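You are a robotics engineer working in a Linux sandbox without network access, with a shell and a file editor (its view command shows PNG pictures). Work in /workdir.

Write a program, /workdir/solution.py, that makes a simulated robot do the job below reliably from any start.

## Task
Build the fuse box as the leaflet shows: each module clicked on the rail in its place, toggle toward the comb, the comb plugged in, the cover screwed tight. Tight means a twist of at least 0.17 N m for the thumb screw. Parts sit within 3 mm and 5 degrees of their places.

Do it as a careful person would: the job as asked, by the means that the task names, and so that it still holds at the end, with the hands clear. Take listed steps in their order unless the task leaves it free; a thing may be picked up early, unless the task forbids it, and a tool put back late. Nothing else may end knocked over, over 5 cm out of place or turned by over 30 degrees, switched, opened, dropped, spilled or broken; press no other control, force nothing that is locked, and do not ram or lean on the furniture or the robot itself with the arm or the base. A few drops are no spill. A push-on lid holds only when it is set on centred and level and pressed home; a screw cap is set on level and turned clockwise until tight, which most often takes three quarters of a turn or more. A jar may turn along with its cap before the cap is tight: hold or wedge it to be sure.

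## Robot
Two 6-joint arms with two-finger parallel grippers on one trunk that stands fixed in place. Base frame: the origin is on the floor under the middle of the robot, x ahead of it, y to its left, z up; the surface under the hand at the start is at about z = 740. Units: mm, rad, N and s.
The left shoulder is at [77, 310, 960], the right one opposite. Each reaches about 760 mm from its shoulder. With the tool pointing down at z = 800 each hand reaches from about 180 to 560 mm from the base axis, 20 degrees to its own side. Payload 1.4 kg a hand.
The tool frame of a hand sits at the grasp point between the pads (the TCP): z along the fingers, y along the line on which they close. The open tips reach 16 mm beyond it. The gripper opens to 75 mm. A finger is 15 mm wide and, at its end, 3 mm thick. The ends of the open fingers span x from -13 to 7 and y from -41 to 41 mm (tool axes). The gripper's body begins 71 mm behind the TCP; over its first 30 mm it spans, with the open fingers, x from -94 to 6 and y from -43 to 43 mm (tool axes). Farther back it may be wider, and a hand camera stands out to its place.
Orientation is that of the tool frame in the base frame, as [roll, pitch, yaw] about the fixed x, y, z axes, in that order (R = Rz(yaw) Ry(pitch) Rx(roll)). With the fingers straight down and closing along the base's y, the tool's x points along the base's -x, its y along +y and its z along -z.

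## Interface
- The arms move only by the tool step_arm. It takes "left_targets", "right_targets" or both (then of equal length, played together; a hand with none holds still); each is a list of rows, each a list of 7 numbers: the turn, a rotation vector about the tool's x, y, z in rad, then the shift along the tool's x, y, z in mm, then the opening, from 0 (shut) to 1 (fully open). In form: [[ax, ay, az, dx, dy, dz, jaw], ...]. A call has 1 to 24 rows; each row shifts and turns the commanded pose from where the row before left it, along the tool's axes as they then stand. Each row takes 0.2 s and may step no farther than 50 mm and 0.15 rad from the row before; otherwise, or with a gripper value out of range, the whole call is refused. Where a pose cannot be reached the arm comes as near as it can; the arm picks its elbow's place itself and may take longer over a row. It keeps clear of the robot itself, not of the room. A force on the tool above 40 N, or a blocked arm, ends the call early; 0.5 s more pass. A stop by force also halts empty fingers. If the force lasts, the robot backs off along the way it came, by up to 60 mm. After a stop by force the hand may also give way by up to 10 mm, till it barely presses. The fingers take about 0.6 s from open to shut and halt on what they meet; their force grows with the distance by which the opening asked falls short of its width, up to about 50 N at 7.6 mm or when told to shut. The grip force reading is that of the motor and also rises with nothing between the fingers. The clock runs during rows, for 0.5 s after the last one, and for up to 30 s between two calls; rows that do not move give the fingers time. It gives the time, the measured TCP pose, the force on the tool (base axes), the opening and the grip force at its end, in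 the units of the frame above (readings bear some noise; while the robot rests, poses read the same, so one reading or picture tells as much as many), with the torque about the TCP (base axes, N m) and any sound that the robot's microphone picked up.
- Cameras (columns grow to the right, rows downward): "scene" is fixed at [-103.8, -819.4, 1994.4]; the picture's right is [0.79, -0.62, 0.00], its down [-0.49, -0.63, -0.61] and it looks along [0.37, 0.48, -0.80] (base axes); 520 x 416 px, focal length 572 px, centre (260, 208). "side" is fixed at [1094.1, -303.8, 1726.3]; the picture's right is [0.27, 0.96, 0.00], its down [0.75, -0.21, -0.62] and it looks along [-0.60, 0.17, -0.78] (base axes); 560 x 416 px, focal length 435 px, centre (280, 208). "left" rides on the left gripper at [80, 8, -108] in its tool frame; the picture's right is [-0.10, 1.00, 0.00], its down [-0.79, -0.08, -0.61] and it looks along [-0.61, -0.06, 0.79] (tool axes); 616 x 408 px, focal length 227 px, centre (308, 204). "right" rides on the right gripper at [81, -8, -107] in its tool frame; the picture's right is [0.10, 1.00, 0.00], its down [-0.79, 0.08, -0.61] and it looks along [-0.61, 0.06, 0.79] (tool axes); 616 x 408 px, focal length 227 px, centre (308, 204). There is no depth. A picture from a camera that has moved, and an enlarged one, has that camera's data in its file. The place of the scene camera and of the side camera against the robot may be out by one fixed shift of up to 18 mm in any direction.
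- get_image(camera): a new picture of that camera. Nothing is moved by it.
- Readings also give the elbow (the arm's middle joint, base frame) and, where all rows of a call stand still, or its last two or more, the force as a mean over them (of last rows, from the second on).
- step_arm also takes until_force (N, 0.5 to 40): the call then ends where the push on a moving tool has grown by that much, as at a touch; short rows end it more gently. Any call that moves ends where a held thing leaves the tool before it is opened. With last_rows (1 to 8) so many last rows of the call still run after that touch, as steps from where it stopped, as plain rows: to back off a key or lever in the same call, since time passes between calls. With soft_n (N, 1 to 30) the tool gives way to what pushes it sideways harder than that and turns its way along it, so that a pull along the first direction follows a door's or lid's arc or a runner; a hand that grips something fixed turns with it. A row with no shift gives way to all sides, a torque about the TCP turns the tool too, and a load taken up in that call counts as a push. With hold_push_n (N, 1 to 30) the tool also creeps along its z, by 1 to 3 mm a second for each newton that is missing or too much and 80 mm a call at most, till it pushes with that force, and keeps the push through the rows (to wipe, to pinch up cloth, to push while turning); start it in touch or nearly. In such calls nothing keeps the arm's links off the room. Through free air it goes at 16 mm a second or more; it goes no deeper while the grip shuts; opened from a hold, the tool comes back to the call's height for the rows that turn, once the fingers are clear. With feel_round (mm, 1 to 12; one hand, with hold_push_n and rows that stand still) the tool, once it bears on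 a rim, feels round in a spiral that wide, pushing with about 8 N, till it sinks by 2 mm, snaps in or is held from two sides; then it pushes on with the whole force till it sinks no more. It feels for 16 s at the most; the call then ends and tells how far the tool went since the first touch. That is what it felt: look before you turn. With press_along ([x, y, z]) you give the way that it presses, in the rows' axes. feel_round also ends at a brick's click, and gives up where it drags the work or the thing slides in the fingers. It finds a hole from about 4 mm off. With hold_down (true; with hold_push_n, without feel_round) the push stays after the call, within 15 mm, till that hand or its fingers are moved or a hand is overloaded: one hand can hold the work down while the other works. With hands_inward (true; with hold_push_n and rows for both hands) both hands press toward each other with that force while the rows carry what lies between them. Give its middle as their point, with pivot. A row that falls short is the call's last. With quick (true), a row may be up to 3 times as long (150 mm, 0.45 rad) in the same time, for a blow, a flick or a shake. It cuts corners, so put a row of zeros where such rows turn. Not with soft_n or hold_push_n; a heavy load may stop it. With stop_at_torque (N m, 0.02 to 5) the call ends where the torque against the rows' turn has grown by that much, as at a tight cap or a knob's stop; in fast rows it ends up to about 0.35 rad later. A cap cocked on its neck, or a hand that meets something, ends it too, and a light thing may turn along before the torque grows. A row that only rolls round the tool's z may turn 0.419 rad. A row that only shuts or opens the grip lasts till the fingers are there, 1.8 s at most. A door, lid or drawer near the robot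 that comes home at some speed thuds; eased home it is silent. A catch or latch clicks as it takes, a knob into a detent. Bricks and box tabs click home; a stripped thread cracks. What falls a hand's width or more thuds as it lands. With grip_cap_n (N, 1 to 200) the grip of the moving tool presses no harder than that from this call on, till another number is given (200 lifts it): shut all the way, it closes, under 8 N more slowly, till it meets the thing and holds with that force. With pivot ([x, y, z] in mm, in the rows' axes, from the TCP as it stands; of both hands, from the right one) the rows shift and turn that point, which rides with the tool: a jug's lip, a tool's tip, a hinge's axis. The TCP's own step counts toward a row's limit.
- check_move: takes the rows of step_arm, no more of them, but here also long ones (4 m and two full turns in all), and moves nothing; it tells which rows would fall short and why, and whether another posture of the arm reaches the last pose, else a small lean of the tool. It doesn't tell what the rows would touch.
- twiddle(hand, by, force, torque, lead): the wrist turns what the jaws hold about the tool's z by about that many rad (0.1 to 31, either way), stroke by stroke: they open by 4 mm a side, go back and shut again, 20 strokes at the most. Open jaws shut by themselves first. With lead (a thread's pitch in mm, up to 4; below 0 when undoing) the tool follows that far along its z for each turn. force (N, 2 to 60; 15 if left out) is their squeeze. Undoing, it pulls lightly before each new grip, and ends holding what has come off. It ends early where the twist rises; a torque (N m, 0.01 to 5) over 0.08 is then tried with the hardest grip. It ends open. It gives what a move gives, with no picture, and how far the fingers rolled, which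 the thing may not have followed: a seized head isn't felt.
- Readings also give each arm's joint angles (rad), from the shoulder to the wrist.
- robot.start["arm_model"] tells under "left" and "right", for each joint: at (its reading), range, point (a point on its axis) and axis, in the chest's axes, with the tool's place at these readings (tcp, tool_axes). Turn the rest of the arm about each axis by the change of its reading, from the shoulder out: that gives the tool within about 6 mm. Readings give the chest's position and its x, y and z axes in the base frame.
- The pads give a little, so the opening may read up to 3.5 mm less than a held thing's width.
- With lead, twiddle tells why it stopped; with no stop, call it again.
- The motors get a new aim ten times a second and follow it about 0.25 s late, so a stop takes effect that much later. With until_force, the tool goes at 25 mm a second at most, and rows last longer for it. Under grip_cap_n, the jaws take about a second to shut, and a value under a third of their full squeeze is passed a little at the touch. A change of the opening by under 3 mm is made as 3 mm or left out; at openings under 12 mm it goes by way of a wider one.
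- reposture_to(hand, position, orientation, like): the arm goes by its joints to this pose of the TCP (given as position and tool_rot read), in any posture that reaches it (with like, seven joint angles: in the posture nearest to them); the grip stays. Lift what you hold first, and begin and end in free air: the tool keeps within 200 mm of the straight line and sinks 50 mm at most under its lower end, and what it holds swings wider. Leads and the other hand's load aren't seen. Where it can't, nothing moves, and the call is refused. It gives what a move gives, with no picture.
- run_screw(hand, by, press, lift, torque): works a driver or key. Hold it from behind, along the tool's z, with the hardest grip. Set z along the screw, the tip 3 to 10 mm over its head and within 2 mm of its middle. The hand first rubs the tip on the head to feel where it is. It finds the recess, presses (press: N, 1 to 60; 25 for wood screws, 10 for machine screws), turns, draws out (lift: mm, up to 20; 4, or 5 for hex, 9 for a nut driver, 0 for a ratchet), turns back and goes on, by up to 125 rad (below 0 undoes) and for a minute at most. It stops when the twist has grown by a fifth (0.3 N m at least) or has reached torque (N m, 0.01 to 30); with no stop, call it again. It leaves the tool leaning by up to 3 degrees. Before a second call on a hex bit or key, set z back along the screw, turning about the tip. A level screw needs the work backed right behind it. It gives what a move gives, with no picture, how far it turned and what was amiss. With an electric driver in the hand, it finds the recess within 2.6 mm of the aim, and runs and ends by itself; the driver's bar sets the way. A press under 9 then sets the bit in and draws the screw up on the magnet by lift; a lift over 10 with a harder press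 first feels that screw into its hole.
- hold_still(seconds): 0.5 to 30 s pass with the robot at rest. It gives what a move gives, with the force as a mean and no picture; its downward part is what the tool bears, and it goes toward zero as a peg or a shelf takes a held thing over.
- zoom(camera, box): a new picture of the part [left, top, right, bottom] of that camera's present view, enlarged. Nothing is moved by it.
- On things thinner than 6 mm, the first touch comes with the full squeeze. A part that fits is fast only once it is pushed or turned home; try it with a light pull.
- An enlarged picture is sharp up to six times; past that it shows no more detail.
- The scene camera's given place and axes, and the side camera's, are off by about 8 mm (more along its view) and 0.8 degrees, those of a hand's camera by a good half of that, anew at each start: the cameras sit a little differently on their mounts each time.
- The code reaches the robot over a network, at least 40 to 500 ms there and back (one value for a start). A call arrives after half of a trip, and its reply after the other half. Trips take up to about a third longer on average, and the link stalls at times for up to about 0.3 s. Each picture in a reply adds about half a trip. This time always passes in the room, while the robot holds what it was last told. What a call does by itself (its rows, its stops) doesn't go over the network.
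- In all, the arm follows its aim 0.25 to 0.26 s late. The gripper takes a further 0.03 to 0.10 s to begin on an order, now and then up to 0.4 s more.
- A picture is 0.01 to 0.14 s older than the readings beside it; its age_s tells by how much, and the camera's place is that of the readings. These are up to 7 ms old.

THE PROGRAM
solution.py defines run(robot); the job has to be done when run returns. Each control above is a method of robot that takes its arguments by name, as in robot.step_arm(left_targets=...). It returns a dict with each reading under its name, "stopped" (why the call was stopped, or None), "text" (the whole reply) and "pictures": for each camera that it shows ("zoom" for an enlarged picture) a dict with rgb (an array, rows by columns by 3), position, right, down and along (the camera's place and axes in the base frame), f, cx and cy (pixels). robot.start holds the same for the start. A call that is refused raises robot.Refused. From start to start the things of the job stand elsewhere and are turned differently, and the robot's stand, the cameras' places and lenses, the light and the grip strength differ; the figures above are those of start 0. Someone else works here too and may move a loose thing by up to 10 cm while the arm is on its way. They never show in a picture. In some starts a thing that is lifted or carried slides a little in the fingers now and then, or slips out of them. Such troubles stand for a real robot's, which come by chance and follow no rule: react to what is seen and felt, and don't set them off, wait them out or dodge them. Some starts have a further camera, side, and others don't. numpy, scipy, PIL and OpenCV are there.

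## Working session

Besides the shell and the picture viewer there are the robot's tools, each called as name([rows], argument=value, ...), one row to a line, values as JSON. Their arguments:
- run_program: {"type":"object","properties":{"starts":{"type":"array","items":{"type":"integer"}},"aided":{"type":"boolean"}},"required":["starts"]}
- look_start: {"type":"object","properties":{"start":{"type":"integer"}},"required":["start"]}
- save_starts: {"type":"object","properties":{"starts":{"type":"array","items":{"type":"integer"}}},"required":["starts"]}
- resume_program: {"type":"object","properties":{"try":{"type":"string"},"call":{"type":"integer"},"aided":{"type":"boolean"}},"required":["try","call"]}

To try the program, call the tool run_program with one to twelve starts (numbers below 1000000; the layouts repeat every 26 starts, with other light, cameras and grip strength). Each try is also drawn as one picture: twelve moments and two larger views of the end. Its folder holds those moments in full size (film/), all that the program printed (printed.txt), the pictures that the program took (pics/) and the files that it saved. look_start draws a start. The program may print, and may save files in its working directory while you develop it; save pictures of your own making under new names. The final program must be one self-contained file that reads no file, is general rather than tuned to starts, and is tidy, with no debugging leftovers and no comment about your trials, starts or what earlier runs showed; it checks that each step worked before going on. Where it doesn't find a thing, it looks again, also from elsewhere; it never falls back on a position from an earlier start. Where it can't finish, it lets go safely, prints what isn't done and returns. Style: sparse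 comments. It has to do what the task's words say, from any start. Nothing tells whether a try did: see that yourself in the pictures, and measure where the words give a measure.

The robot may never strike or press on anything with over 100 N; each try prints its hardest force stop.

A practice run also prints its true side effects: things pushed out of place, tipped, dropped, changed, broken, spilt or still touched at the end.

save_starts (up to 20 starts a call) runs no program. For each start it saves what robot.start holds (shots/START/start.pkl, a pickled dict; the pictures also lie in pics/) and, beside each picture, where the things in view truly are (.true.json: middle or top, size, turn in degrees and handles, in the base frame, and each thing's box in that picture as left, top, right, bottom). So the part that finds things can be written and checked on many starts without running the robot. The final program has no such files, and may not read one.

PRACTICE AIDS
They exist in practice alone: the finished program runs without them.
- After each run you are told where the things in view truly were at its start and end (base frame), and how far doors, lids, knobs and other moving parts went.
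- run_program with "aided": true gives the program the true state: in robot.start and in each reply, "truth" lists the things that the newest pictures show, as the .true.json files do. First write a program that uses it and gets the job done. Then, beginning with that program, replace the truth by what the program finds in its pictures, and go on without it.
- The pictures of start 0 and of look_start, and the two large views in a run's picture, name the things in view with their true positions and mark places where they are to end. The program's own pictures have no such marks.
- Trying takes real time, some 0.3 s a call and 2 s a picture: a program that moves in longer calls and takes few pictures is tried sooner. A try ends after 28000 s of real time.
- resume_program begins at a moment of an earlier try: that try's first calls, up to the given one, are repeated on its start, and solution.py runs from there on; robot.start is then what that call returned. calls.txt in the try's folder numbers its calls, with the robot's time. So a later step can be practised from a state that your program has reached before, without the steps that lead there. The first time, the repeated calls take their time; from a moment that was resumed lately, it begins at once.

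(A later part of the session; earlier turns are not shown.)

```bash
cd /workdir/w/src; sed -n 280,308p f_scene.py; cat h_job.py
```

```text
        if edge_on(view, thing.shape, thing.T):
            return 0.5
        tries = [thing.T] + (shifted_guesses(view, thing.shape, thing.T, mm, (0, -10, 10), others)[:2] if mm > 6 else [])
        score, T = max((self.fit_resting(view, thing, T, min(mm, 5), others) for T in tries), key=lambda f: f[0])
        if thing is self.cover:
            score, T = max((self.fit_resting(view, thing, T @ shift(x=x), 5, others) for x in LENGTHWISE), key=lambda f: f[0])
        score, T = self.fit_leaning(view, thing, T, others)
        if thing.is_reversed(view, T, others):
            score, T = self.fit_resting(view, thing, T @ thing.twin, 3, others)
        print("track", thing.name, round(score, 2), pose_error(T, thing.T)[:3], "z", round(apply(T, thing.shape.corners)[:, 2].min(), 1))
        if score > 0.3:
            thing.T = T
        return score

    def track_around(self, view, thing):
        """Corrects the poses of whatever lies close to a thing."""
        for near in self.boards + self.parts:
            if near is not thing and near.T is not None and self.place_of(near) is near.T:
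                if clearance([(near.shape, near.T)], [(thing.shape, thing.T)], 35) < 35:
                    others, shape = self.solids([near], 1.0), near.shape
                    guess = Guess(near.T, (8, 8, 4), (0.4, 0.4, 2), np.clip(apply(inv(near.T), thing.middle), shape.low, shape.high))
                    fit([(view, shape, guess, others)], 11)
                    score, count = agreement(view, shape, guess.T, others)
                    print("around", near.name, score, count, agreement(view, shape, near.T, others)[0], guess.offset()[:3])
                    snap(view, [(shape, guess.T, others)], "around " + near.name)
                    if count > 40 and score > max(0.28, agreement(view, shape, near.T, others)[0] + 0.05):
                        near.T = levelled(guess.T) if near in self.boards else guess.T
                        if near in self.parts:
                            self.put_on_ground(near)
from g_plan import *

# ---------------------------------------------------------------- moving parts about

class Handler:
    """Finds parts, and picks them up, sets them down and passes them from hand to hand."""

    GRIP = 48.0
    SCANS = ((-25, 270, 1000, 0, 45), (-5, 310, 1090, 20, 45), (30, 410, 1030, 15, 45), (-5, 380, 1040, 15, -45))
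    MORE_SCANS = ((35, 300, 1030, 0, -30), (-45, 330, 1040, 10, -40), (-30, 450, 1020, 25, 0), (10, 470, 1020, 25, 0), (0, 220, 1030, 0, 0))

    def __init__(self, robot):
        self.scene = Scene(robot)
        self.planner = Planner(self.scene)
        self.arms = self.scene.arms

    def other(self, arm):
        return self.arms[arm is self.arms[0]]

    def holder(self, thing):
        return next((arm for arm in self.arms if arm.part is thing), None)

    def check_hold(self, arm):
        """A part that slips may be gone, or may still hang on by a thinner piece."""
        if arm.part and arm.width < max(arm.held_width - 2.5, 0.4 * arm.held_width):
            thing = arm.part
            thing.lose(arm.T @ arm.grasp)
            arm.grasp, arm.pinch, arm.held_width = shift(*-17 * arm.T[2, :3]) @ arm.grasp, None, arm.width
            if arm.width < 1.5:
                arm.part = None
            raise Trouble(f"the {thing.name} slipped in the fingers")

    def travel(self, arm, T, jaw=None, exact=False):
        arm.jaw = arm.jaw if jaw is None else jaw
        path = self.planner.route(arm, arm.kin.reach(T, arm.offset))
        if path is None:
            raise Trouble("found no free way")
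        stop = arm.follow(path)
        self.check_hold(arm)
        if stop:
            raise Trouble("the arm was stopped on its way")
        if exact:
            arm.resync(arm.aim)

    def slide(self, arm, T, mm=12.0):
        stop = arm.slide(T, mm)
        self.check_hold(arm)
        if stop:
            raise Trouble("the arm was stopped")

    def creep(self, arm, T, mm=5.0):
        """A straight move close to things, in legs too short for the hand to press hard on one."""
        start = arm.T
        legs = math.ceil(gap(start, T)[0] / 17 + 1e-6)
        for k in range(1, legs + 1):
            leg = blend(start, T, k / legs)
            self.slide(arm, leg, mm)
            way = unit(T[:3, 3] - start[:3, 3])
            behind = arm.nearest(leg)[:3, 3] - arm.T[:3, 3]
            if behind @ way > 9:
                print("blocked", behind, arm.force)
                arm.slide(shift(*-12 * way) @ arm.T, mm)
                raise Trouble("something was in the way")

    def park(self, arm):
        T = pointing((240, arm.sign * 480, 1020), arm.sign * 45, 5, 0)
        if gap(arm.T, T)[0] > 40:
            self.travel(arm, T)

    @staticmethod
    def vantage(arm, point, roll, distance, tilt=0):
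        """A tool pose from which the hand camera looks at a point."""
        for tilt in range(tilt, 60, 2):
            T = pointing((0, 0, 0), heading(point - arm.kin.points[0]) / DEG, tilt, roll * arm.sign)
            T[:3, 3] = point - T[:3, :3] @ (unit((-0.35, 0, 1)) * distance + arm.mount[:3, 3])
            if arm.kin.inverse(T, arm.offset)[1] > 0.1:
                return T
        return pointing(arm.kin.points[0] + 260 * unit((point - arm.kin.points[0]) * [1, 1, 0]) + 110 * Z,
                        heading(point - arm.kin.points[0]) / DEG, 0, roll * arm.sign)

    def scans(self, places, arms=None):
        views = []
        for arm in arms or self.arms:
            self.park(self.other(arm))
            for facing, r, z, tilt, roll in places:
                p = arm.kin.points[0] * [1, 1, 0] + rot(Z * facing * arm.sign * DEG) @ (r, 0, z)
                self.travel(arm, pointing(p, facing * arm.sign, tilt, roll * arm.sign), 10)
                views.append(arm.scan())
        return views

    def survey(self):
        scene = self.scene
        for arm in self.arms:
            arm.resync(arm.motors)
            arm.find_mount()
        views, close = self.scans(self.SCANS), []
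        scene.detect_box(views)
        if scene.box.T is None:
            views += self.scans(self.MORE_SCANS)
            scene.detect_box(views)
        if scene.box.T is None:
            raise Trouble("the box was not found")
        for arm in self.arms[::-1]:
            self.park(self.other(arm))
            for roll, distance, tilt in ((-60, 280, 15), (0, 460, 20), (55, 280, 22)):
                self.travel(arm, self.vantage(arm, scene.box.middle, roll, distance, tilt))
                close.append(arm.look(apply(scene.box.T, BOX.corners), 45))
        scene.calibrate(close + views)
        scene.balance(close + views)
        scene.detect_all(views)
        if any(thing.T is None for thing in scene.parts):
            views += self.scans(self.MORE_SCANS)
            scene.calibrate(views)
            scene.detect_all(views)

    def free_arm(self, point):
        arm = self.arms[int(point[1] < 0)]
        return self.other(arm) if arm.part else arm

    def missing(self):
        return [t for t in self.scene.parts if self.scene.place_of(t) is None]

    def find(self, thing):
        """Looks for a part around where it last was, and then everywhere. Also checks on its neighbours."""
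        scene, views = self.scene, []
        if thing.T is not None:
            thing.lose(thing.T)
        if thing.last is not None:
            near = np.append(thing.last[:2], scene.ground(thing.last[None]) + 15)
            arm = self.free_arm(near)
            self.park(self.other(arm))
            for roll, distance in ((0, 340), (65, 330), (-65, 330)):
                self.travel(arm, self.vantage(arm, near, roll, distance), 10)
                views.append(arm.scan())
                scene.recheck(views[-1], near)
                thing.T = None
                if scene.detect(views, thing) > 0.38 and not self.missing():
                    return
            for lost in [thing] + [t for t in self.missing() if t is not thing and t.last is not None]:
                if lost is thing or scene.detect(views, lost) < 0.38:
                    scene.rummage(views, lost)
        for places in (self.SCANS, self.MORE_SCANS):
            if thing.T is None:
                views += self.scans(places)
                if scene.detect(views, thing) < 0.3 and thing.last is not None:
                    scene.rummage(views, thing)
        if thing.T is None:
            raise Trouble(f"the {thing.name} was not found")

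    def view_of(self, arm, thing, border=12.0):
        return arm.look(apply(self.scene.place_of(thing), thing.shape.corners), border, 1.6 if thing.shape is SCREW else 4)

    def has_room(self, arm, thing, G, width):
        grounded = copy.copy(thing)
        self.scene.put_on_ground(grounded)
        obstacles = self.planner.obstacles(arm, [thing], alone=True)
        return np.isfinite(self.planner.fits(arm, grounded.T @ G, width, obstacles, arm.jaw - width, tight=0.2))

    def pick(self, thing, step):
        """Picks a part up. Returns False, with the part untouched, where it does not lie as the step assumed."""
        scene, arm, table = self.scene, step.arm, self.planner.grasps(thing)
        planned, G, width = thing.T, inv(thing.T) @ step.tool, table.width[step.pinch]
        self.park(self.other(arm))
        self.travel(arm, step.tool @ shift(z=-75), self.planner.opening(step.tool, width, 16, (thing.shape, thing.T)), True)
        for border, mm, back in ((35, 25, 30), (12, 5, 26)):
            view = self.view_of(arm, thing, border)
            if border > 12:
                scene.track_around(view, thing)
            if scene.track(view, thing, mm) < 0.3:
                self.slide(arm, shift(z=40) @ arm.T @ shift(z=-20))
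                self.find(thing)
                return False
            thing.T = min((thing.T @ S for S in thing.spins), key=lambda T: gap(T, planned)[1])
            if thing.shape is SCREW:
                thing.T[:3, :3] = swing(planned[:3, 2], thing.T[:3, 2]) @ planned[:3, :3]
            far, angle = gap(thing.T @ G, step.tool)
            if far > 14 or angle > 12 * DEG or not self.has_room(arm, thing, G, width):
                return False
            if border > 12:
                self.slide(arm, thing.T @ G @ shift(z=-back))
        goal = arm.nearest(thing.T @ G)
        fine = min(1.2, (arm.jaw - width) / 7)
        arm.settle(goal @ shift(z=-26), fine, 3, 1.5)
        self.creep(arm, goal @ shift(z=-10), 6)
        arm.settle(goal @ shift(z=-10), fine, 2, 1.5, tries=2)
        self.creep(arm, goal, 4)
        arm.settle(goal, 1.2, 1.2, 1.5, tries=2)
        print("at grasp", pose_error(goal, arm.T) * [1, 1, 1, 57, 57, 57])
        self.close(arm, thing, step.pinch, thing.T)
        self.slide(arm, shift(z=15) @ arm.T, 5)
        self.slide(arm, shift(z=45) @ arm.T)
        self.see_grip(arm)
        return True

    def close(self, arm, thing, pinch, T):
        """Shuts the fingers on a part at a pose, and takes the part to have lined up with them."""
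        table, jaw = self.planner.grasps(thing), arm.jaw
        if arm.grip(0, grip_cap_n=self.GRIP):
            arm.grip(0)
        print("closed", thing.name, arm.width, "of", table.width[pinch])
        if not max(0.8, table.width[pinch] - 4.5) < arm.width < table.width[pinch] + 7:
            arm.grip(jaw)
            self.slide(arm, arm.T @ shift(z=-45))
            raise Trouble(f"the fingers missed the {thing.name}")
        M, point = inv(arm.T) @ T, table.point[pinch]
        M = turn(rotvec(swing(M[:3, :3] @ table.G[pinch, :3, 1], Y)), apply(M, point)) @ M
        arm.part, arm.pinch, arm.held_width, arm.grasp = thing, pinch, arm.width, shift(y=-apply(M, point)[1]) @ M

    def see_grip(self, arm):
        """Looks at the held part. Returns False if it proves to be the other way round."""
        thing, view = arm.part, self.view_of(arm, arm.part, 15)
        self.scene.see_held(view)
        if not thing.is_reversed(view, arm.T @ arm.grasp):
            return True
        arm.grasp = arm.grasp @ thing.twin
        table = self.planner.grasps(thing)
        off = np.array([gap(G, inv(arm.grasp)) for G in table.G]) @ (1, 60)
        arm.pinch = int(np.argmin(off + 10 * np.abs(table.width - table.width[arm.pinch])))
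        self.scene.see_held(view)
        return False

    def lower(self, arm, goal, beyond, point=(0, 0, 0)):
        """Goes down to a tool pose and on until something bears the hand. Returns how far above the pose that is."""
        arm.settle(shift(z=7) @ goal, 0.8, 2, 1, point, tries=3)
        for depth in np.arange(0, beyond + 1, 3.5):
            arm.follow(arm.line(shift(z=-depth) @ goal, 2.5, start=shift(z=min(7, 3.5 - depth) if depth else 7) @ goal), free=False)
            height = apply(arm.T, point)[2] - apply(goal, point)[2]
            if height > 3.5 - depth:
                break
        return height

    def release(self, arm, wider=14.0, back=45.0):
        thing = arm.part
        arm.relax()
        thing.T, arm.part = arm.T @ arm.grasp, None
        arm.grip(min(75, arm.held_width + 0.5 + wider))
        arm.send([arm.aim], still=1)
        self.slide(arm, arm.T @ shift(z=-18), 5)
        if back > 18:
            self.slide(arm, arm.T @ shift(z=18 - back))

    def put_down(self, arm):
        """Gets rid of a part that is held in a way that leads nowhere."""
        thing, tool = arm.part, self.planner.landing(arm)
        if tool is None:
            raise Trouble(f"found no place to put the {thing.name} down")
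        print("put down", thing.name, tool[:3, 3], tilt_of(tool))
        if np.linalg.norm((tool - arm.T)[:2, 3]) > 8 or gap(tool, arm.T)[1] > 10 * DEG:
            self.park(self.other(arm))
            self.travel(arm, shift(z=35) @ tool)
        if arm.T[2, 3] > tool[2, 3] + 14:
            self.slide(arm, shift(z=14) @ tool, 8)
        self.lower(arm, shift(z=5) @ tool, 18)
        self.release(arm)
        thing.lose(thing.T)

    def set_down(self, step):
        arm, thing = step.arm, step.arm.part
        self.park(self.other(arm))
        self.travel(arm, shift(z=35) @ step.end @ inv(arm.grasp), exact=True)
        if not self.see_grip(arm):
            return False
        goal = step.end @ inv(arm.grasp)
        self.creep(arm, shift(z=9) @ goal, 8)
        print("set down", thing.name, round(self.lower(arm, goal, 18), 1), pose_error(goal, arm.T) * [1, 1, 1, 57, 57, 57])
        self.release(arm)
        if self.scene.track(self.view_of(arm, thing, 30), thing, 10) < 0.3:
            self.find(thing)
        return True

    def hand_over(self, step, after):
        scene, giver, taker, thing = self.scene, step.arm, after.arm, step.arm.part
        table = self.planner.grasps(thing)
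        self.park(taker)
        self.travel(giver, step.end @ inv(giver.grasp))
        if not self.see_grip(giver):
            return
        T, G = giver.T @ giver.grasp, table.G[after.pinch]
        self.travel(taker, T @ G @ shift(z=-65), min(75, table.width[after.pinch] + 14), True)
        for mm, back in ((14, 28), (4, 24)):
            shown = [np.vstack([apply(part, thing.shape.corners), apply(hand, fingers(taker.width).corners[:32])])
                     for part, hand in ((T, taker.T), (giver.T @ giver.grasp, giver.T @ giver.grasp @ inv(T) @ taker.T))]
            score, T = scene.see_offered(taker.look(shown[0], mm + 10), giver.look(shown[1], mm + 10), T, mm)
            if score < 0.25:
                self.slide(taker, taker.T @ shift(z=-40))
                raise Trouble(f"the {thing.name} was not seen in the other hand")
            self.slide(taker, T @ G @ shift(z=-back), 8)
        taker.settle(T @ G @ shift(z=-24), 1, 1, 1.2)
        self.creep(taker, T @ G, 4)
        taker.settle(T @ G, 0.8, 0.8, 1.2, tries=3)
        self.close(taker, thing, after.pinch, T)
        self.release(giver, 8)
        self.check_hold(taker)
        self.see_grip(taker)
        self.park(giver)

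    def unblock(self, thing):
        """Moves away a part that leaves no room to take hold of another."""
        near = [(clearance([(t.shape, t.T)], [(thing.shape, thing.T)], 130), k, t) for k, t in enumerate(self.scene.parts)
                if t is not thing and t.T is not None and not (t.seated or t.fast)]
        near = [t for room, _, t in sorted(near) if room < 130]
        zone = [(Shape([block(110, 110, (-60, 200), "any")]), pose(thing.middle), 0)]
        for blockers in [[t] for t in near[:4]] + [near[:k] for k in range(2, len(near) + 1)]:
            if self.planner.chain(thing, None, (), blockers):
                for blocker in blockers:
                    if self.planner.chain(blocker, zone):
                        return self.bring(blocker, zone)
        raise Trouble(f"found no way to handle the {thing.name}")

    def swap(self, thing):
        """Exchanges a part for a loose one of the same kind, if there is one."""
        for twin in self.scene.parts:
            if twin is not thing and twin.shape is thing.shape and twin.T is not None and not (twin.seated or twin.fast):
                thing.T, twin.T, thing.shunned, twin.shunned = twin.T, thing.T, twin.shunned, thing.shunned
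                return True
        return False

    def look_closely(self, thing):
        arm = self.free_arm(thing.middle)
        self.park(self.other(arm))
        self.travel(arm, self.vantage(arm, thing.middle, 0, 200 + thing.shape.radius), 30)
        view = self.view_of(arm, thing, 60)
        self.scene.track_around(view, thing)
        if self.scene.track(view, thing, 20) < 0.3:
            self.find(thing)

    def bring(self, thing, keep_clear=None):
        """Gets a part into a grip in which it can be fitted, or sets it down out of the way. Returns the last step."""
        remedies = [self.look_closely] + [self.swap] * (keep_clear is None)
        for _ in range(14):
            if thing.T is None and not self.holder(thing):
                self.find(thing)
            steps = self.planner.chain(thing, keep_clear, thing.shunned)
            print("chain", thing.name, steps and [f"{s.arm.name} {self.planner.grasps(thing).width[s.pinch]} {s.kind}" for s in steps])
            if steps is None and self.holder(thing):
                self.put_down(self.holder(thing))
                continue
            if steps is None:
                (remedies.pop(0) if remedies else self.unblock)(thing)
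                continue
            step = steps[0]
            if not self.holder(thing):
                thing.shunned.append((step.arm, step.pinch))
                self.pick(thing, step)
                thing.shunned.pop()
            elif step.kind == "air":
                self.hand_over(step, steps[1])
            elif step.kind == "fit":
                return step
            elif self.set_down(step) and len(steps) == 1:
                return step
        raise Trouble(f"could not get a good grip on the {thing.name}")


# ---------------------------------------------------------------- bringing the box within reach

class Mover(Handler):
    WALL = np.array([0, -83.5, 35.0])
    station = None

    def corridor(self, station):
        return [(BOX, blend(self.scene.box.T, station, t), 0) for t in np.linspace(0.15, 1, 8)]

    def blockers(self, station):
        return [t for t in self.scene.things[1:] if t.T is not None and not t.seated
                and clearance([(t.shape, t.T)], self.corridor(station)) < (8 if t in self.scene.boards else 12)]

    def choose_station(self):
        """The place for the box within reach of both hands that needs the least cleared away."""
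        def cost(station):
            blockers = self.blockers(station)
            return (sum(100 if t in self.scene.boards else 3 if t in self.scene.screws else 2 for t in blockers)
                    + abs(station[1, 3] - 20) / 25 + abs(station[0, 3] - 335) / 15)
        return min((pose((x, y, TABLE), rot(-Z * math.pi / 2)) for x in (335, 350, 365) for y in range(-40, 71, 10)), key=cost)

    def hold_on_box(self, station):
        """An arm and a grasp on the box's near wall, and the way that it can draw the box."""
        planner, box = self.planner, self.scene.box
        obstacles = planner.obstacles(self.arms[0], [box], alone=True)
        for share in (1.0, 0.75, 0.5, 0.3):
            way, options = [blend(box.T, station, t) for t in np.linspace(0, share, 5)], []
            for arm, tilt, lean, flip in itertools.product(self.arms, range(-45, 46, 5), (0, 5, 10, 15, 20), (1, -1)):
                G = turn(Y * tilt * DEG, self.WALL) @ turn(X * lean * DEG, self.WALL) @ tool_pose(self.WALL + 9 * Z, -Z, Y * flip)
                options.append((planner.strain(arm, np.array(way) @ G, TABLE + 17).max() + abs(tilt) / 30 + lean / 6, arm, G))
            for cost, arm, G in sorted(options, key=lambda o: o[0]):
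                if cost < np.inf and all(planner.fits(arm, T @ G, 3, obstacles, 24) < np.inf for T in way[::-1]):
                    return arm, G, way
        raise Trouble("found no way to take hold of the box")

    def drag_box(self, station):
        scene, box = self.scene, self.scene.box
        arm, G, way = self.hold_on_box(station)
        self.park(self.other(arm))
        self.travel(arm, box.T @ G @ shift(z=-70), 27)
        seen = scene.see_box(arm.look(), 12)
        if seen is None or gap(seen, way[0])[0] > 20:
            return
        self.slide(arm, seen @ G @ shift(z=-25))
        arm.settle(seen @ G @ shift(z=-25), 2, 3, 2)
        self.creep(arm, seen @ G, 6)
        arm.grip(0, grip_cap_n=35)
        print("box wall", arm.width)
        for T in way[1:]:
            if arm.follow(arm.line(T @ G, 15), free=False):
                break
        box.T = levelled(arm.T @ inv(G))
        scene.calibration.forget_box()
        arm.relax()
        arm.grip(27)
        self.slide(arm, arm.T @ shift(z=-40))
        self.slide(arm, shift(z=70) @ arm.T, 20)
        scene.see_box(arm.look(), 25)

    def station_box(self):
        """Draws the box to where the hands can work on it from straight above."""
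        scene = self.scene
        if self.station is not None and gap(scene.box.T, self.station)[0] < 40 and gap(scene.box.T, self.station)[1] < 12 * DEG:
            return
        station = self.station = self.choose_station()
        for _ in range(12):
            far, angle = gap(scene.box.T, station)
            print("box at", scene.box.T[:2, 3], heading(scene.box.T[:3, 0]) / DEG, "station", station[:2, 3])
            if far < 20 and angle < 6 * DEG:
                return
            blockers = [t for t in self.blockers(station) if t in scene.parts]
            if blockers:
                self.bring(blockers[0], self.corridor(station))
            else:
                self.drag_box(station)
        raise Trouble("the box could not be drawn near")
```

```bash
cd /workdir/w/src; cat i_build.py
```

```text
from h_job import *

# ---------------------------------------------------------------- the job

class Job(Mover):
    PUSHES = (8, 13, 18, 22, 26, 30)
    TWIST = 0.32
    surveyed, reviews, doubted = False, 0, ()

    def sight(self, arm):
        """Looks at the held part and its place. Returns the tool pose that would put it there."""
        thing = arm.part
        goal = (self.box_under_cover(arm) if thing is self.scene.cover else self.box_under_part(arm)) @ thing.goal
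        if thing.shape is SCREW:
            held = arm.T @ arm.grasp
            goal[:3, :3] = swing(held[:3, 2], goal[:3, 2]) @ held[:3, :3]
        return min((goal @ S @ inv(arm.grasp) for S in thing.spins), key=lambda T: gap(T, arm.T)[1])

    def box_under_part(self, arm):
        scene, thing = self.scene, arm.part
        wide = arm.look()
        B = scene.see_box(wide)
        if B is None:
            raise Trouble("the box was not seen")
        both = np.vstack([apply(T, thing.shape.corners) for T in (B @ thing.goal, arm.T @ arm.grasp)])
        view = arm.look(both, 14, 1.8 if thing.shape is SCREW else 3.0)
        scene.see_held(view)
        seen = Guess(scene.box.T, 2.0, 0.3, apply(thing.goal, thing.shape.middle), B)
        fit([(v, scene.assembly, seen, scene.loose(1.0)) for v in (wide, view)], 2)
        snap(view, [(scene.assembly, seen.T, scene.loose(1.0))], "sight")
        return seen.T

    def box_under_cover(self, arm):
        """The held cover hides the box, but for the modules that show dimly through its window."""
        scene = self.scene
        wide, view = arm.look(), arm.look(apply(arm.T @ arm.grasp, WINDOW), 14, 3.0)
        scene.see_held(wide)
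        held = Guess(arm.T @ arm.grasp, 1.0, 0.4, WINDOW.mean(axis=0))
        fit([(v, COVER, held, []) for v in (wide, view)], 2)
        arm.grasp = inv(arm.T) @ held.T
        light = view.sample(view.project(apply(held.T, np.linspace(WINDOW[0], WINDOW[-1], 60)[5:-5, None]))).max(axis=-1)
        view.balance(view.gains * np.clip(140 / np.percentile(light, 80), 1, 3.5))
        others, found = scene.loose(1.0), []
        for mm in (3, 9):
            seen = Guess(scene.box.T, 4, (0.5, 0.5, 0.8), (0, RAIL_Y, SEAT + NOSE))
            for reach in (mm, 2):
                fit([(view, scene.assembly, seen, others)], reach)
            found.append((agreement(view, scene.assembly, seen.T, others), seen.T))
        (score, count), B = max(found, key=lambda f: f[0])
        print("under cover", score, count, np.percentile(light, 80), held.offset() * [1, 1, 1, 57, 57, 57], seen.offset() * [1, 1, 1, 57, 57, 57])
        snap(view, [(scene.assembly, B, others), (COVER, held.T, [])], "sight")
        if score < 0.3 or count < 40:
            raise Trouble("the box was not seen under the cover")
        return B

    @staticmethod
    def miss(arm, goal):
        """Where the held part is against its place: shift and turn in base axes."""
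        return pose_error(arm.T @ arm.grasp, goal @ arm.grasp)

    def align(self, arm, goal, height, aside=(0, 0, 0), tolerance=0.6, arc=0.0):
        """Brings the held part to a height over its place, by sight. Returns the tool pose that puts it there."""
        lift = arm.arc(arc) @ shift(z=height) @ shift(*self.scene.box.T[:3, :3] @ aside)
        deg = min(0.6, 50 / arm.part.shape.radius) if arm.part.shape is not SCREW else 1.5
        for _ in range(4):
            arm.settle(lift @ goal, tolerance, 1.0, deg, arm.grasp[:3, 3], tries=4)
            self.check_hold(arm)
            goal = self.sight(arm)
            miss = self.miss(arm, arm.nearest(lift @ goal, arm.grasp[:3, 3]))
            print("aligned", height, miss * [1, 1, 1, 57, 57, 57])
            if np.abs(miss[:2]).max() < 1.6 * tolerance and miss[2] > -3 and np.abs(miss[3:]).max() < 1.7 * deg * DEG:
                break
        if np.abs(miss[:3]).max() > 4.5:
            raise Trouble(f"the {arm.part.name} could not be lined up with its place")
        return goal

    def approach(self, step, height, aside=(0, 0, 0)):
        arm = step.arm
        self.park(self.other(arm))
        self.travel(arm, shift(z=height + 30) @ step.end @ inv(arm.grasp), exact=True)
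        if not self.see_grip(arm):
            raise Trouble(f"the {arm.part.name} is held the wrong way round")
        goal = self.sight(arm)
        above = shift(z=height + 1) @ shift(*self.scene.box.T[:3, :3] @ aside) @ goal
        if np.linalg.norm((above - arm.T)[:2, 3]) > 30:
            raise Trouble("the box has been moved")
        if gap(shift(z=29) @ above, arm.T)[0] > 7:
            self.slide(arm, shift(z=29) @ above, 8)
        self.creep(arm, above, 8)
        return goal

    def feed(self, arm, goal, rim, bottom=-3.0):
        """Lowers the held part in short steps until it is borne. Returns its height over its place."""
        wanted = self.miss(arm, goal)[2]
        while wanted > bottom:
            wanted -= 2.5
            arm.follow(arm.line(shift(z=wanted) @ goal, 3), free=wanted > rim)
            self.check_hold(arm)
            print("  feed", wanted, self.miss(arm, goal) * [1, 1, 1, 57, 57, 57], arm.force)
            if self.miss(arm, goal)[2] > wanted + 5:
                break
        return self.miss(arm, goal)[2]

    def press(self, arm, goal, forces):
        """Pushes down ever harder until something clicks. Returns whether it did."""
        base, arm.heard = arm.aim, ""
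        for force in forces:
            stop = arm.push(-force * Z, base)
            print("  press", force, self.miss(arm, goal) * [1, 1, 1, 57, 57, 57], arm.force)
            if stop or arm.heard:
                break
        if not stop:
            arm.send([base])
        return bool(arm.heard)

    def enter(self, arm, goal, rim, depth, ways=(Y, -Y, X, -X), click=False):
        """Gets the held part past the rim of its place, down to a depth or until it clicks. Where it stays on the rim, tries beside."""
        for k, aside in enumerate([0 * Y, 0 * Y] + [mm * way for mm in (0.8, 1.5) for way in ways]):
            goal = self.align(arm, goal, rim, aside, 0.5, 3.0)
            arm.dip(5.5)
            print("  dip", aside, self.miss(arm, goal) * [1, 1, 1, 57, 57, 57], arm.force)
            if self.feed(arm, goal, rim) > min(depth, rim - 2.5):
                if self.press(arm, goal, (3, 6)) and click:
                    return goal
                goal = self.sight(arm)
                print("  stuck", self.miss(arm, goal) * [1, 1, 1, 57, 57, 57])
            height = self.miss(arm, goal)[2]
            if click and height < (rim + 1 if k else depth) and self.press(arm, goal, self.PUSHES):
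                return goal
            if not click and height < depth:
                return goal
            self.slide(arm, shift(z=rim + 5) @ goal, 3)
            if click and self.miss(arm, goal)[2] < rim:
                self.feed(arm, goal, rim)
                if self.press(arm, goal, self.PUSHES):
                    return goal
        raise Trouble(f"the {arm.part.name} would not go into its place")

    def locate(self, arm, thing, B, guesses):
        """Fits a part near its place in the box. Returns how well it shows, and its shift and turn from that place."""
        others = self.scene.loose(1.0, [thing]) + [(self.scene.assembly, B, 0.0)]
        view = arm.look(apply(B @ thing.goal, thing.shape.corners), 25, 1.6 if thing.shape is SCREW else 3)
        found = []
        for T in guesses:
            guess = Guess(T, (0.8, 0.8, 3) if thing.shape is SCREW else 3, 2, thing.shape.middle)
            fit([(view, thing.shape, guess, others)], 4)
            found.append((agreement(view, thing.shape, guess.T, others)[0], guess.T))
        score, thing.T = max(found, key=lambda f: f[0])
        middle = shift(*thing.shape.middle)
        off = min((pose_error(thing.T @ middle, B @ thing.goal @ S @ middle) for S in thing.spins), key=lambda e: np.linalg.norm(e[3:]))
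        print("inspect", thing.name, score, off * [1, 1, 1, 57, 57, 57])
        snap(view, [(thing.shape, thing.T, others)], "inspect")
        return score, off[:3], np.linalg.norm(off[3:5 if thing.shape is SCREW else 6])

    def see_box(self, arm):
        B = self.scene.see_box(arm.look(apply(self.scene.box.T, BOX.corners), 30))
        if B is None:
            raise Trouble("the box was not seen")
        return B

    def inspect(self, arm, thing, mm=2.6):
        """Checks by sight that a part sits in its place, and counts it as fitted if so."""
        self.scene.seat(thing, False)
        B = self.see_box(arm)
        score, off, angle = self.locate(arm, thing, B, (B @ thing.goal, thing.T))
        if score < 0.25 and not thing.fast:
            thing.lose(thing.T)
        if score < 0.25 or np.linalg.norm(off) > mm or angle > 4 * DEG:
            raise Trouble(f"the {thing.name} does not sit in its place")
        self.scene.seat(thing)

    def review(self, thing):
        """Checks a part once more, from a new point of view each time."""
        self.reviews += 1
        thing.T = self.scene.box.T @ thing.goal
        arm = self.free_arm(thing.middle)
        self.park(self.other(arm))
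        self.travel(arm, self.vantage(arm, thing.middle, (0, 50, -50)[self.reviews % 3], 190 + 1.2 * thing.shape.radius), 40)
        self.inspect(arm, thing, 3.0)

    def fit_bar(self, step):
        arm, thing, rim = step.arm, step.arm.part, SOCKET_TOP - FLOOR
        goal = self.enter(arm, self.approach(step, rim + 4), rim, 4)
        self.press(arm, goal, (5, 10))
        self.release(arm, 8)
        self.inspect(arm, thing)

    def fit_module(self, step):
        """Comes down a little clear of the neighbour, closes up to it and clicks the module on the rail."""
        arm, thing, rim = step.arm, step.arm.part, RAIL_TOP - SEAT
        if thing is self.scene.module:
            goal = self.approach(step, 26, 2.5 * X)
        else:
            goal = self.align(arm, self.approach(step, 85, 3 * X), 83, 3 * X, 1.0)
            self.creep(arm, shift(z=26) @ shift(*2.5 * self.scene.box.T[:3, 0]) @ goal, 6)
        goal = self.align(arm, goal, 25)
        self.creep(arm, shift(z=rim + 5) @ goal, 3)
        self.enter(arm, goal, rim, rim - 0.6, (Y, -Y), click=True)
        thing.fast = True
        self.release(arm, 8)
        self.inspect(arm, thing)

    def fit_comb(self, step):
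        arm, thing = step.arm, step.arm.part
        goal = self.enter(arm, self.approach(step, PIN_HOLE + 6), PIN_HOLE + 0.5, 3.5)
        self.press(arm, goal, (5, 10))
        self.release(arm, 8)
        self.inspect(arm, thing)

    def fit_cover(self, step):
        arm, thing, rim = step.arm, step.arm.part, WALL_TOP - step.arm.part.goal[2, 3]
        goal = self.align(arm, self.approach(step, 56), 56, tolerance=2.6)
        self.creep(arm, shift(z=19) @ goal, 6)
        goal = self.align(arm, goal, 18, tolerance=1.0)
        self.enter(arm, goal, rim, 3)
        self.release(arm, 8, 70)
        self.travel(arm, self.vantage(arm, self.scene.box.middle, 0, 380, 10))
        self.inspect(arm, thing, 3.0)

    def fit_screw(self, step):
        arm, thing = step.arm, step.arm.part
        goal = self.enter(arm, self.approach(step, SHAFT + 6), SHAFT, SHAFT - 5)
        self.press(arm, goal, (4,))
        self.release(arm, 14)
        self.tighten(thing)

    @staticmethod
    def stroke(arm, point):
        """Tool poses over a point that roll the hand clockwise through most of its range."""
        T = pointing(point, heading(point - arm.kin.points[0]) / DEG, 0, 0)
        middle = arm.kin.inverse(T)[0][5] - arm.offset[5]
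        return np.array([T @ turn(Z * (middle + angle)) for angle in np.linspace(-1.82, 1.82, 29)])

    def twist(self, arm, tools):
        """Rolls the gripped knob through tool poses. Returns the clockwise twist that the motors then give, or None without a hold."""
        if arm.follow([arm.kin.reach(T, arm.offset) for T in tools], free=False):
            arm.grip(42)
            raise Trouble("the arm was stopped")
        if not 21 < arm.width < 27: print("knob width", arm.width)
        return float(arm.reply[arm.name + "_moment"][2]) if 20 < arm.width < 28 else None

    def regrip(self, arm, tools, force):
        """Lets go of the knob, rolls back through tool poses and takes hold again."""
        arm.grip(42)
        if arm.follow([arm.kin.reach(shift(z=2) @ T, arm.offset) for T in tools]):
            raise Trouble("the arm was stopped")
        arm.settle(tools[-1], 1.2, 1.5, 1.5, tries=3)
        arm.grip(0, grip_cap_n=force)

    def tighten(self, thing):
        """Runs a screw down with a grip so light that it slips once the screw is home, then tightens it.
        The twist is counted beyond what the motors give while the screw still runs freely."""
        scene, grip = self.scene, (0, 0, SHAFT + 22.5)
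        place = apply(scene.box.T @ thing.goal, grip)
        arm = max(self.arms, key=lambda a: a.kin.inverse(self.stroke(a, place), a.offset)[1].min())
        self.park(self.other(arm))
        self.travel(arm, shift(z=28) @ self.stroke(arm, place)[14], 42, True)
        B, off = self.see_screw(arm, thing)
        if not thing.fast and (off is None or not 2 < off[2] < 9.5):
            thing.lose(thing.T)
            raise Trouble("the thumb screw does not stand in its hole")
        thing.fast = True
        tools = self.stroke(arm, apply(B @ thing.goal, grip) + (0 if off is None else off * [0.5, 0.5, 0]))
        self.creep(arm, shift(z=2) @ tools[14], 6)
        idle, tight, misses = [self.twist_in_air(arm, tools)], False, 0
        for k in range(18):
            self.regrip(arm, tools[::-1], 9)
            felt = [self.twist(arm, tools[1:21]), self.twist(arm, tools[21:])]
            print("stroke", k, felt, np.median(idle) * 100, pose_error(arm.T, tools[-1])[:3], arm.width)
            if None in felt:
                misses += 1
            elif np.mean(felt) < np.median(idle) + 0.07 and k < 13:
                idle += felt
            else:
                tight = self.twist_hard(arm, tools, np.median(idle))
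            if tight or misses > 3:
                break
        arm.relax()
        arm.grip(42)
        self.slide(arm, shift(z=40) @ arm.T, 6)
        if tight:
            return self.inspect(arm, thing, 4.0)
        off = self.see_screw(arm, thing)[1]
        thing.fast = misses <= 3 if off is None else off[2] < 3.3
        raise Trouble("the thumb screw would not get tight")

    def see_screw(self, arm, thing):
        """The pose of the box, and the shift of a screw from its tight place, or None if it is not in its hole."""
        B = self.see_box(arm)
        score, off, _ = self.locate(arm, thing, B, [shift(z=z) @ B @ thing.goal for z in (0, 3, 6)])
        return B, off if score > 0.25 and np.linalg.norm(off[:2]) < 4.5 else None

    def twist_hard(self, arm, tools, idle):
        """Turns with a firm grip, in small steps. Returns whether the screw is tight."""
        self.regrip(arm, tools[:15:-1], 24)
        for before, tool in zip(tools[16:], tools[17:]):
            twist = self.twist(arm, [blend(before, tool, 0.5), tool])
            print("  firm", twist and (twist - idle) * 100, pose_error(arm.T, tool)[:3])
            if twist is None or twist - idle > self.TWIST:
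                return twist is not None
        return False

    def twist_in_air(self, arm, tools):
        """What the joints' friction alone makes the twist read."""
        arm.follow([arm.kin.reach(shift(z=2) @ T, arm.offset) for T in tools[15:]])
        return float(arm.reply[arm.name + "_moment"][2])

    def back_off(self, arm):
        """Draws a hand out from among things: a held part straight up, empty fingers back first."""
        arm.resync(arm.motors)
        arm.relax()
        if arm.part and arm.pinch is None:
            self.put_down(arm)
        if not arm.part and 1.5 < arm.width and arm.jaw < arm.width - 3:
            arm.grip(min(75, arm.width + 10))
        for k in range(8):
            if self.planner.room(arm, arm.q, self.planner.obstacles(arm)) > 16:
                break
            may_click = arm.part in [self.scene.module] + self.scene.breakers
            try:
                move = self.slide if arm.part and not may_click else self.creep
                move(arm, shift(z=16) @ arm.T if arm.part or k > 1 else arm.T @ shift(z=-16), 5)
            except Trouble:
                if arm.part and may_click:
                    self.release(arm, 8)

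    def find_box(self):
        """Makes sure of where the box stands."""
        scene = self.scene
        arm = self.free_arm(scene.box.middle)
        self.park(self.other(arm))
        self.travel(arm, self.vantage(arm, scene.box.middle, 0, 380))
        if scene.see_box(arm.look(), 25) is None:
            views, last = self.scans(self.SCANS, [arm]), scene.box.T
            scene.box.T = None
            scene.detect_box(views)
            if scene.box.T is None:
                scene.box.T = last
                raise Trouble("the box was not found")
            scene.calibration.forget_box()
            scene.calibrate(views)

    def install(self, thing):
        scene = self.scene
        if not any(arm.part for arm in self.arms):
            self.station_box()
        if thing.fast:
            return self.tighten(thing) if thing in scene.screws else self.review(thing)
        if thing is scene.screws[0] and all(t.T is not None for t in scene.screws) and not self.holder(thing):
            if thing.middle[1] < scene.screws[1].middle[1]:
                self.swap(thing)
        step = self.bring(thing)
        if thing in scene.bars:
            self.fit_bar(step)
        elif thing in scene.screws:
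            self.fit_screw(step)
        elif thing is scene.comb:
            self.fit_comb(step)
        elif thing is scene.cover:
            self.fit_cover(step)
        else:
            self.fit_module(step)

    def recover(self):
        """After a mishap: gets the hands clear, and looks whether the box and what lies loose in it have moved."""
        scene = self.scene
        for arm in sorted(self.arms, key=lambda a: a.part is None):
            self.back_off(arm)
        if scene.box.T is not None:
            self.find_box()
            self.doubted = [t for t in scene.bars + [scene.comb] if t.seated and not scene.cover.seated]

    def next_step(self):
        """Does the next step of the leaflet. Returns False once none is left."""
        scene = self.scene
        if not self.surveyed:
            self.survey()
            self.surveyed = True
        thing = next((t for t in scene.parts if not t.seated), None)
        for arm in self.arms:
            if arm.part not in (None, thing):
                self.put_down(arm)
        if thing is scene.cover and thing.T is not None and clearance([(COVER, scene.place_of(thing))], [(BOX, scene.box.T)], 9) < 9:
            self.doubted = ()
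        if thing is scene.cover and self.doubted and not self.holder(thing):
            self.review(self.doubted.pop())
        elif thing:
            self.install(thing)
        return thing is not None

    def build(self):
        """Fits the parts in the leaflet's order, and tries again after a mishap."""
        mishaps, shaken = collections.Counter(), False
        while max(mishaps.values(), default=0) < 8:
            stage = sum(t.seated for t in self.scene.parts)
            self.planner.mishaps = mishaps[stage]
            try:
                if shaken:
                    shaken = False
                    self.recover()
                if not self.next_step():
                    return
            except Trouble as why:
                print(f"TROUBLE Trying again: {why}.")
                mishaps[stage] += 1
                shaken = True

    def finish(self):
        """Puts down what is still held, takes the hands clear and tells what is not done."""
        for action, arm in itertools.product((self.put_down, self.back_off, self.park), self.arms):
            try:
                if arm.part or action != self.put_down:
                    action(arm)
            except Trouble as why:
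                print(f"TROUBLE While finishing: {why}.")
        left = [t.name for t in self.scene.parts if not t.seated]
        print("Not done: " + ", ".join(left) + "." if left else "The fuse box is built.")


def run(robot):
    job = Job(robot)
    try:
        job.build()
    finally:
        job.finish()
```

```bash
cd /workdir/w/src; cat e_arm.py
```

```text
from d_fit import *
from c_models import *

# ---------------------------------------------------------------- arms

def pose_error(goal, T):
    return np.concatenate([goal[:3, 3] - T[:3, 3], rotvec(goal[:3, :3] @ T[:3, :3].T)])


class Trouble(Exception):
    """A step did not work."""


class Arm:
    """One arm. Its joints are soft and stick, so motor aims lead the wanted angles by the learnt friction."""

    SLACK = np.array([4.0, 1.6, 0.3, 0.6, 2.1, 1.2]) / 1000
    SCATTER = np.array([1.0, 2.5, 6.0, 3.0, 2.0, 2.0]) / 1000
    LEAD = np.array([[-6, -31, -20, -18, -14, -14], [6, 26, 17, 16, 15, 14]]) / 1000
    STIFFNESS = np.array([80.0, 80.0, 80.0, 40.0, 10.0, 10.0])
    CHOICES = [np.flatnonzero(c) for c in itertools.product((0, 1), repeat=6)][1:]

    def __init__(self, robot, name):
        self.robot, self.name, self.sign = robot, name, 1 if name == "left" else -1
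        start = robot.start
        self.kin = Kinematics(start["arm_model"][name], np.array(start["chest position"]))
        self.offset, self.slack = np.zeros(6), np.zeros(6)
        self.lead = self.LEAD.copy()
        self.part = self.grasp = self.pinch = self.motors = None
        self.held_width, self.heard = 0.0, ""
        self.read(start)
        self.aim, self.jaw = self.motors.copy(), self.width
        picture = start["pictures"][name]
        self.lens, self.frame = picture["f"], np.array(np.shape(picture["rgb"])[1::-1], float)
        self.mount = self.told_mount = inv(self.kin.forward(self.motors)) @ camera_pose(picture)
        self.gains = np.ones(3)

    def read(self, reply):
        n = self.name
        told = pose(reply[n + "_position"], Rotation.from_euler("xyz", reply[n + "_tool_rot"]).as_matrix())
        self.update(told, self.kin.angles(reply[n + "_joint angles"]))
        self.reply, self.width = reply, float(reply[n + "_grip_width"])
        self.heard += "".join(line for line in reply.get("text", "").splitlines() if line.startswith("heard"))
        self.force = np.array(reply.get(n + "_mean force") or reply[n + "_ft_force"], float)

    def update(self, told, q):
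        w = np.repeat([1 / 0.2, 1000], 3)
        J = self.kin.jacobian(q) * w[:, None]
        q = q + np.linalg.solve(J.T @ J + 1e6 * np.eye(6), J.T @ (w * pose_error(told, self.kin.forward(q))))
        if self.motors is not None:
            self.slack = np.clip(self.slack - (q - self.motors), -self.SLACK, self.SLACK)
        self.motors = q

    def resync(self, aim):
        """Gives the motors a known aim, since the sum of many rows drifts and a stop changes it."""
        T = self.kin.forward(aim)
        try:
            self.read(self.robot.reposture_to(hand=self.name, position=T[:3, 3].tolist(), like=self.kin.readings(aim),
                                              orientation=Rotation.from_matrix(T[:3, :3]).as_euler("xyz").tolist()))
        except self.robot.Refused as why:
            print("resync refused", why)
        self.aim = aim

    def look(self, points=None, border=12.0, most=4.0):
        """A picture from the hand camera, enlarged to just hold the given points."""
        box = None
        if points is not None:
            local = apply(inv(self.T @ self.mount), points)
            local[:, 2] = np.maximum(local[:, 2], 40)
            uv, pad = local[:, :2] / local[:, 2:] * self.lens + self.frame / 2, border * self.lens / local[:, 2:]
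            low, high = np.maximum((uv - pad).min(axis=0), 0), np.minimum((uv + pad).max(axis=0), self.frame)
            share = max(((high - low) / self.frame).max(), 1 / most)
            if share < 0.9:
                corner = np.clip((low + high - share * self.frame) / 2, 0, (1 - share) * self.frame)
                box = [*corner, *(corner + share * self.frame)]
        return self.view(self.picture(box))

    def scan(self):
        """The upper two thirds of the hand camera's view, pieced together from enlarged pictures."""
        w, h = self.frame / 3
        tiles = [[self.picture([x * w, y * h, (x + 1) * w, (y + 1) * h]) for x in range(3)] for y in range(2)]
        return self.view(dict(tiles[0][0], rgb=np.vstack([np.hstack([tile["rgb"] for tile in row]) for row in tiles])))

    def picture(self, box=None):
        if box is None:
            picture = self.robot.get_image(camera=self.name)["pictures"][self.name]
        else:
            picture = self.robot.zoom(camera=self.name, box=[float(v) for v in box])["pictures"]["zoom"]
        told = camera_pose(picture)
        self.told_mount = blend(self.told_mount, inv(self.kin.forward(self.motors)) @ told, 0.3)
        self.update(told @ inv(self.told_mount), self.motors)
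        return picture

    def view(self, picture):
        view = View(picture, Guess(self.T @ self.mount), self.gains)
        view.arm, view.joints = self, self.motors + self.slack
        view.riders = [(shape, inv(self.mount), 1.2) for shape in (fingers(self.width), PALM)]
        return view

    def aim_view(self, view):
        """Brings an earlier view up to the present calibration."""
        view.eye.T = self.kin.forward(view.joints + self.offset) @ self.mount

    @property
    def q(self):
        return self.motors + self.offset + self.slack

    @property
    def T(self):
        return self.kin.forward(self.q)

    def send(self, aims, still=0, **options):
        """Plays motor aims, one row or more for each. Returns why the robot stopped them, if it did."""
        rows, ends, at = [], [], self.aim
        before = self.kin.forward(at)
        for aim in list(aims) + [aims[-1] if len(aims) else at] * still:
            aim = self.kin.clamp(aim)
            mm, rad = gap(before, self.kin.forward(aim))
            parts = max(1, math.ceil(max(mm / 45, rad / 0.135)))
            for k in range(1, parts + 1):
                ends.append(at + (aim - at) * k / parts)
                T = self.kin.forward(ends[-1])
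                step = inv(before) @ T
                rows.append([float(v) for v in (*rotvec(step), *step[:3, 3], min(1.0, max(0.0, self.jaw / 75)))])
                before = T
            at = aim
        for k in range(0, len(rows), 24):
            reply = self.robot.step_arm(**{self.name + "_targets": rows[k:k + 24]}, **options)
            self.aim = ends[min(k + 24, len(rows)) - 1]
            self.read(reply)
            if reply["stopped"]:
                print("STOP", self.name, reply["stopped"])
                self.resync(self.motors)
                return reply["stopped"]
        return None

    def aim_for(self, q, way):
        """Motor aims that bring the joints to q, coming the given ways; a joint with no way rests."""
        lead = np.where(way > 0, self.lead[1], np.where(way < 0, self.lead[0], self.lead.mean(axis=0)))
        return q - self.offset + np.where(way == 0, -self.slack, way * self.SLACK) + lead + self.bearing(q)

    def strain(self, q, force):
        """How far the motor aims must lead for the tool to give a force."""
        return self.kin.jacobian(q)[:3].T @ force / self.STIFFNESS / 800

    def bearing(self, q):
        return self.strain(q, self.part.weight * Z) if self.part else 0.0

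    def learn(self, way, before, rate):
        lag, moved = self.aim - self.motors - self.bearing(self.q), (self.motors - before) * way > 0.0015
        for j in np.flatnonzero(way):
            k = int(way[j] > 0)
            change = lag[j] - self.lead[k, j]
            if moved[j] or change * way[j] > 0:
                change = rate * np.clip(change, -0.015, 0.015) if moved[j] else np.clip(change, -0.005, 0.005)
                self.lead[:, j] += change * np.where(np.arange(2) == k, 1.0, 0.3)
        self.lead = np.clip(self.lead, self.LEAD - 0.014, self.LEAD + 0.014)

    def follow(self, path, free=True, **options):
        """Runs through joint angles, one row each."""
        here, way, aims, before = self.q, np.zeros(6), [], self.motors
        for k, q in enumerate(path):
            ahead = path[min(k + 2, len(path) - 1)] - here
            turned = np.where(np.abs(ahead) > 0.002, np.sign(ahead), way)
            if not aims:
                aims.append(self.aim_for(here, turned))
            way, here = turned, q
            aims.append(self.aim_for(q, way))
        stop = self.send(aims, still=1, **options)
        if free and not stop:
            self.learn(way, before, 0.4)
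        return stop

    def trim(self, goal, weights, point):
        """One small step toward a pose, by the joints that do it most surely."""
        T = self.T
        error = pose_error(goal @ shift(*point), T @ shift(*point)) * weights
        J = self.kin.jacobian(self.q)
        J[:3] += np.cross(J[3:].T, T[:3, :3] @ point).T
        J *= weights[:, None]
        doubt = np.sum(J * J, axis=0) * self.SCATTER ** 2
        best, step = error @ error, np.zeros(6)
        for joints in self.CHOICES:
            A = J[:, joints]
            d = np.linalg.solve(A.T @ A + 400 * np.eye(len(joints)), A.T @ error)
            cost = np.sum((error - A @ d) ** 2) + doubt[joints].sum()
            if cost < best:
                best, step = cost, np.zeros(6)
                step[joints] = d
        if not step.any():
            return False
        way, before = np.sign(step), self.motors
        self.send([self.aim_for(self.q, way), self.aim_for(self.q + step, way)], still=1)
        self.learn(way, before, 0.7)
        return True

    def nearest(self, T, point=(0, 0, 0)):
        return self.kin.forward(self.kin.reach(T, self.offset, point))

    def settle(self, goal, across=0.7, height=1.2, deg=0.8, point=(0, 0, 0), tries=5):
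        """Trims the pose until a point on the tool is within the tolerances."""
        weights, point = 1 / np.array([across, across, height] + [deg * DEG] * 3), np.array(point, float)
        goal = self.nearest(goal, point)
        for _ in range(tries):
            if np.abs(pose_error(goal @ shift(*point), self.T @ shift(*point)) * weights).max() < 1:
                return True
            if gap(goal, self.T)[0] > 16 or not self.trim(goal, weights, point):
                break
        return False

    def arc(self, mm):
        """The motion that raises the tool by the shoulder alone."""
        points, axes, _ = self.kin.chain(self.q)
        return turn(axes[1] * mm / self.kin.jacobian(self.q)[2, 1], points[1])

    def dip(self, mm):
        """Lowers the tool on that arc, which the friction of the other joints cannot spoil."""
        step = -mm / self.kin.jacobian(self.q)[2, 1] * np.eye(6)[1]
        return self.send([self.aim_for(self.q + share * step, np.sign(step)) for share in (0, 0.5, 1)], still=1)

    def line(self, goal, mm=25.0, start=None):
        start = self.T if start is None else start
        far, angle = gap(start, goal)
        n = max(1, math.ceil(max(far / mm, angle / (mm * 0.004))))
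        return [self.kin.reach(blend(start, goal, k / n), self.offset) for k in range(1, n + 1)]

    def slide(self, goal, mm=25.0, **options):
        return self.follow(self.line(goal, mm), **options)

    def push(self, force, base):
        """Leans on something with a force (base axes), on top of the given motor aims."""
        return self.send([base + self.strain(self.q, force)], still=2)

    def relax(self):
        self.send([self.aim_for(self.q, np.zeros(6))], still=1)

    def grip(self, width, **options):
        self.jaw = width
        return self.send([self.aim], **options)

    def find_mount(self):
        """Finds where the camera sits from the outline of the fingers at two openings."""
        mount = self.mount
        hand, shots = Guess(np.eye(4), 5, 0.45, mount[:3, 3]), []
        for width in (75, 25):
            self.grip(width)
            view = View(self.picture(np.array([1, 1, 2, 2]) / 3 * np.tile(self.frame, 2)), Guess(mount))
            shots.append((view, fingers(self.width), hand, [(PALM, shift(3, 0, 16), 0)]))
        fit(shots, 14)
        fit(shots, 3)
        self.mount = inv(hand.T) @ mount
```

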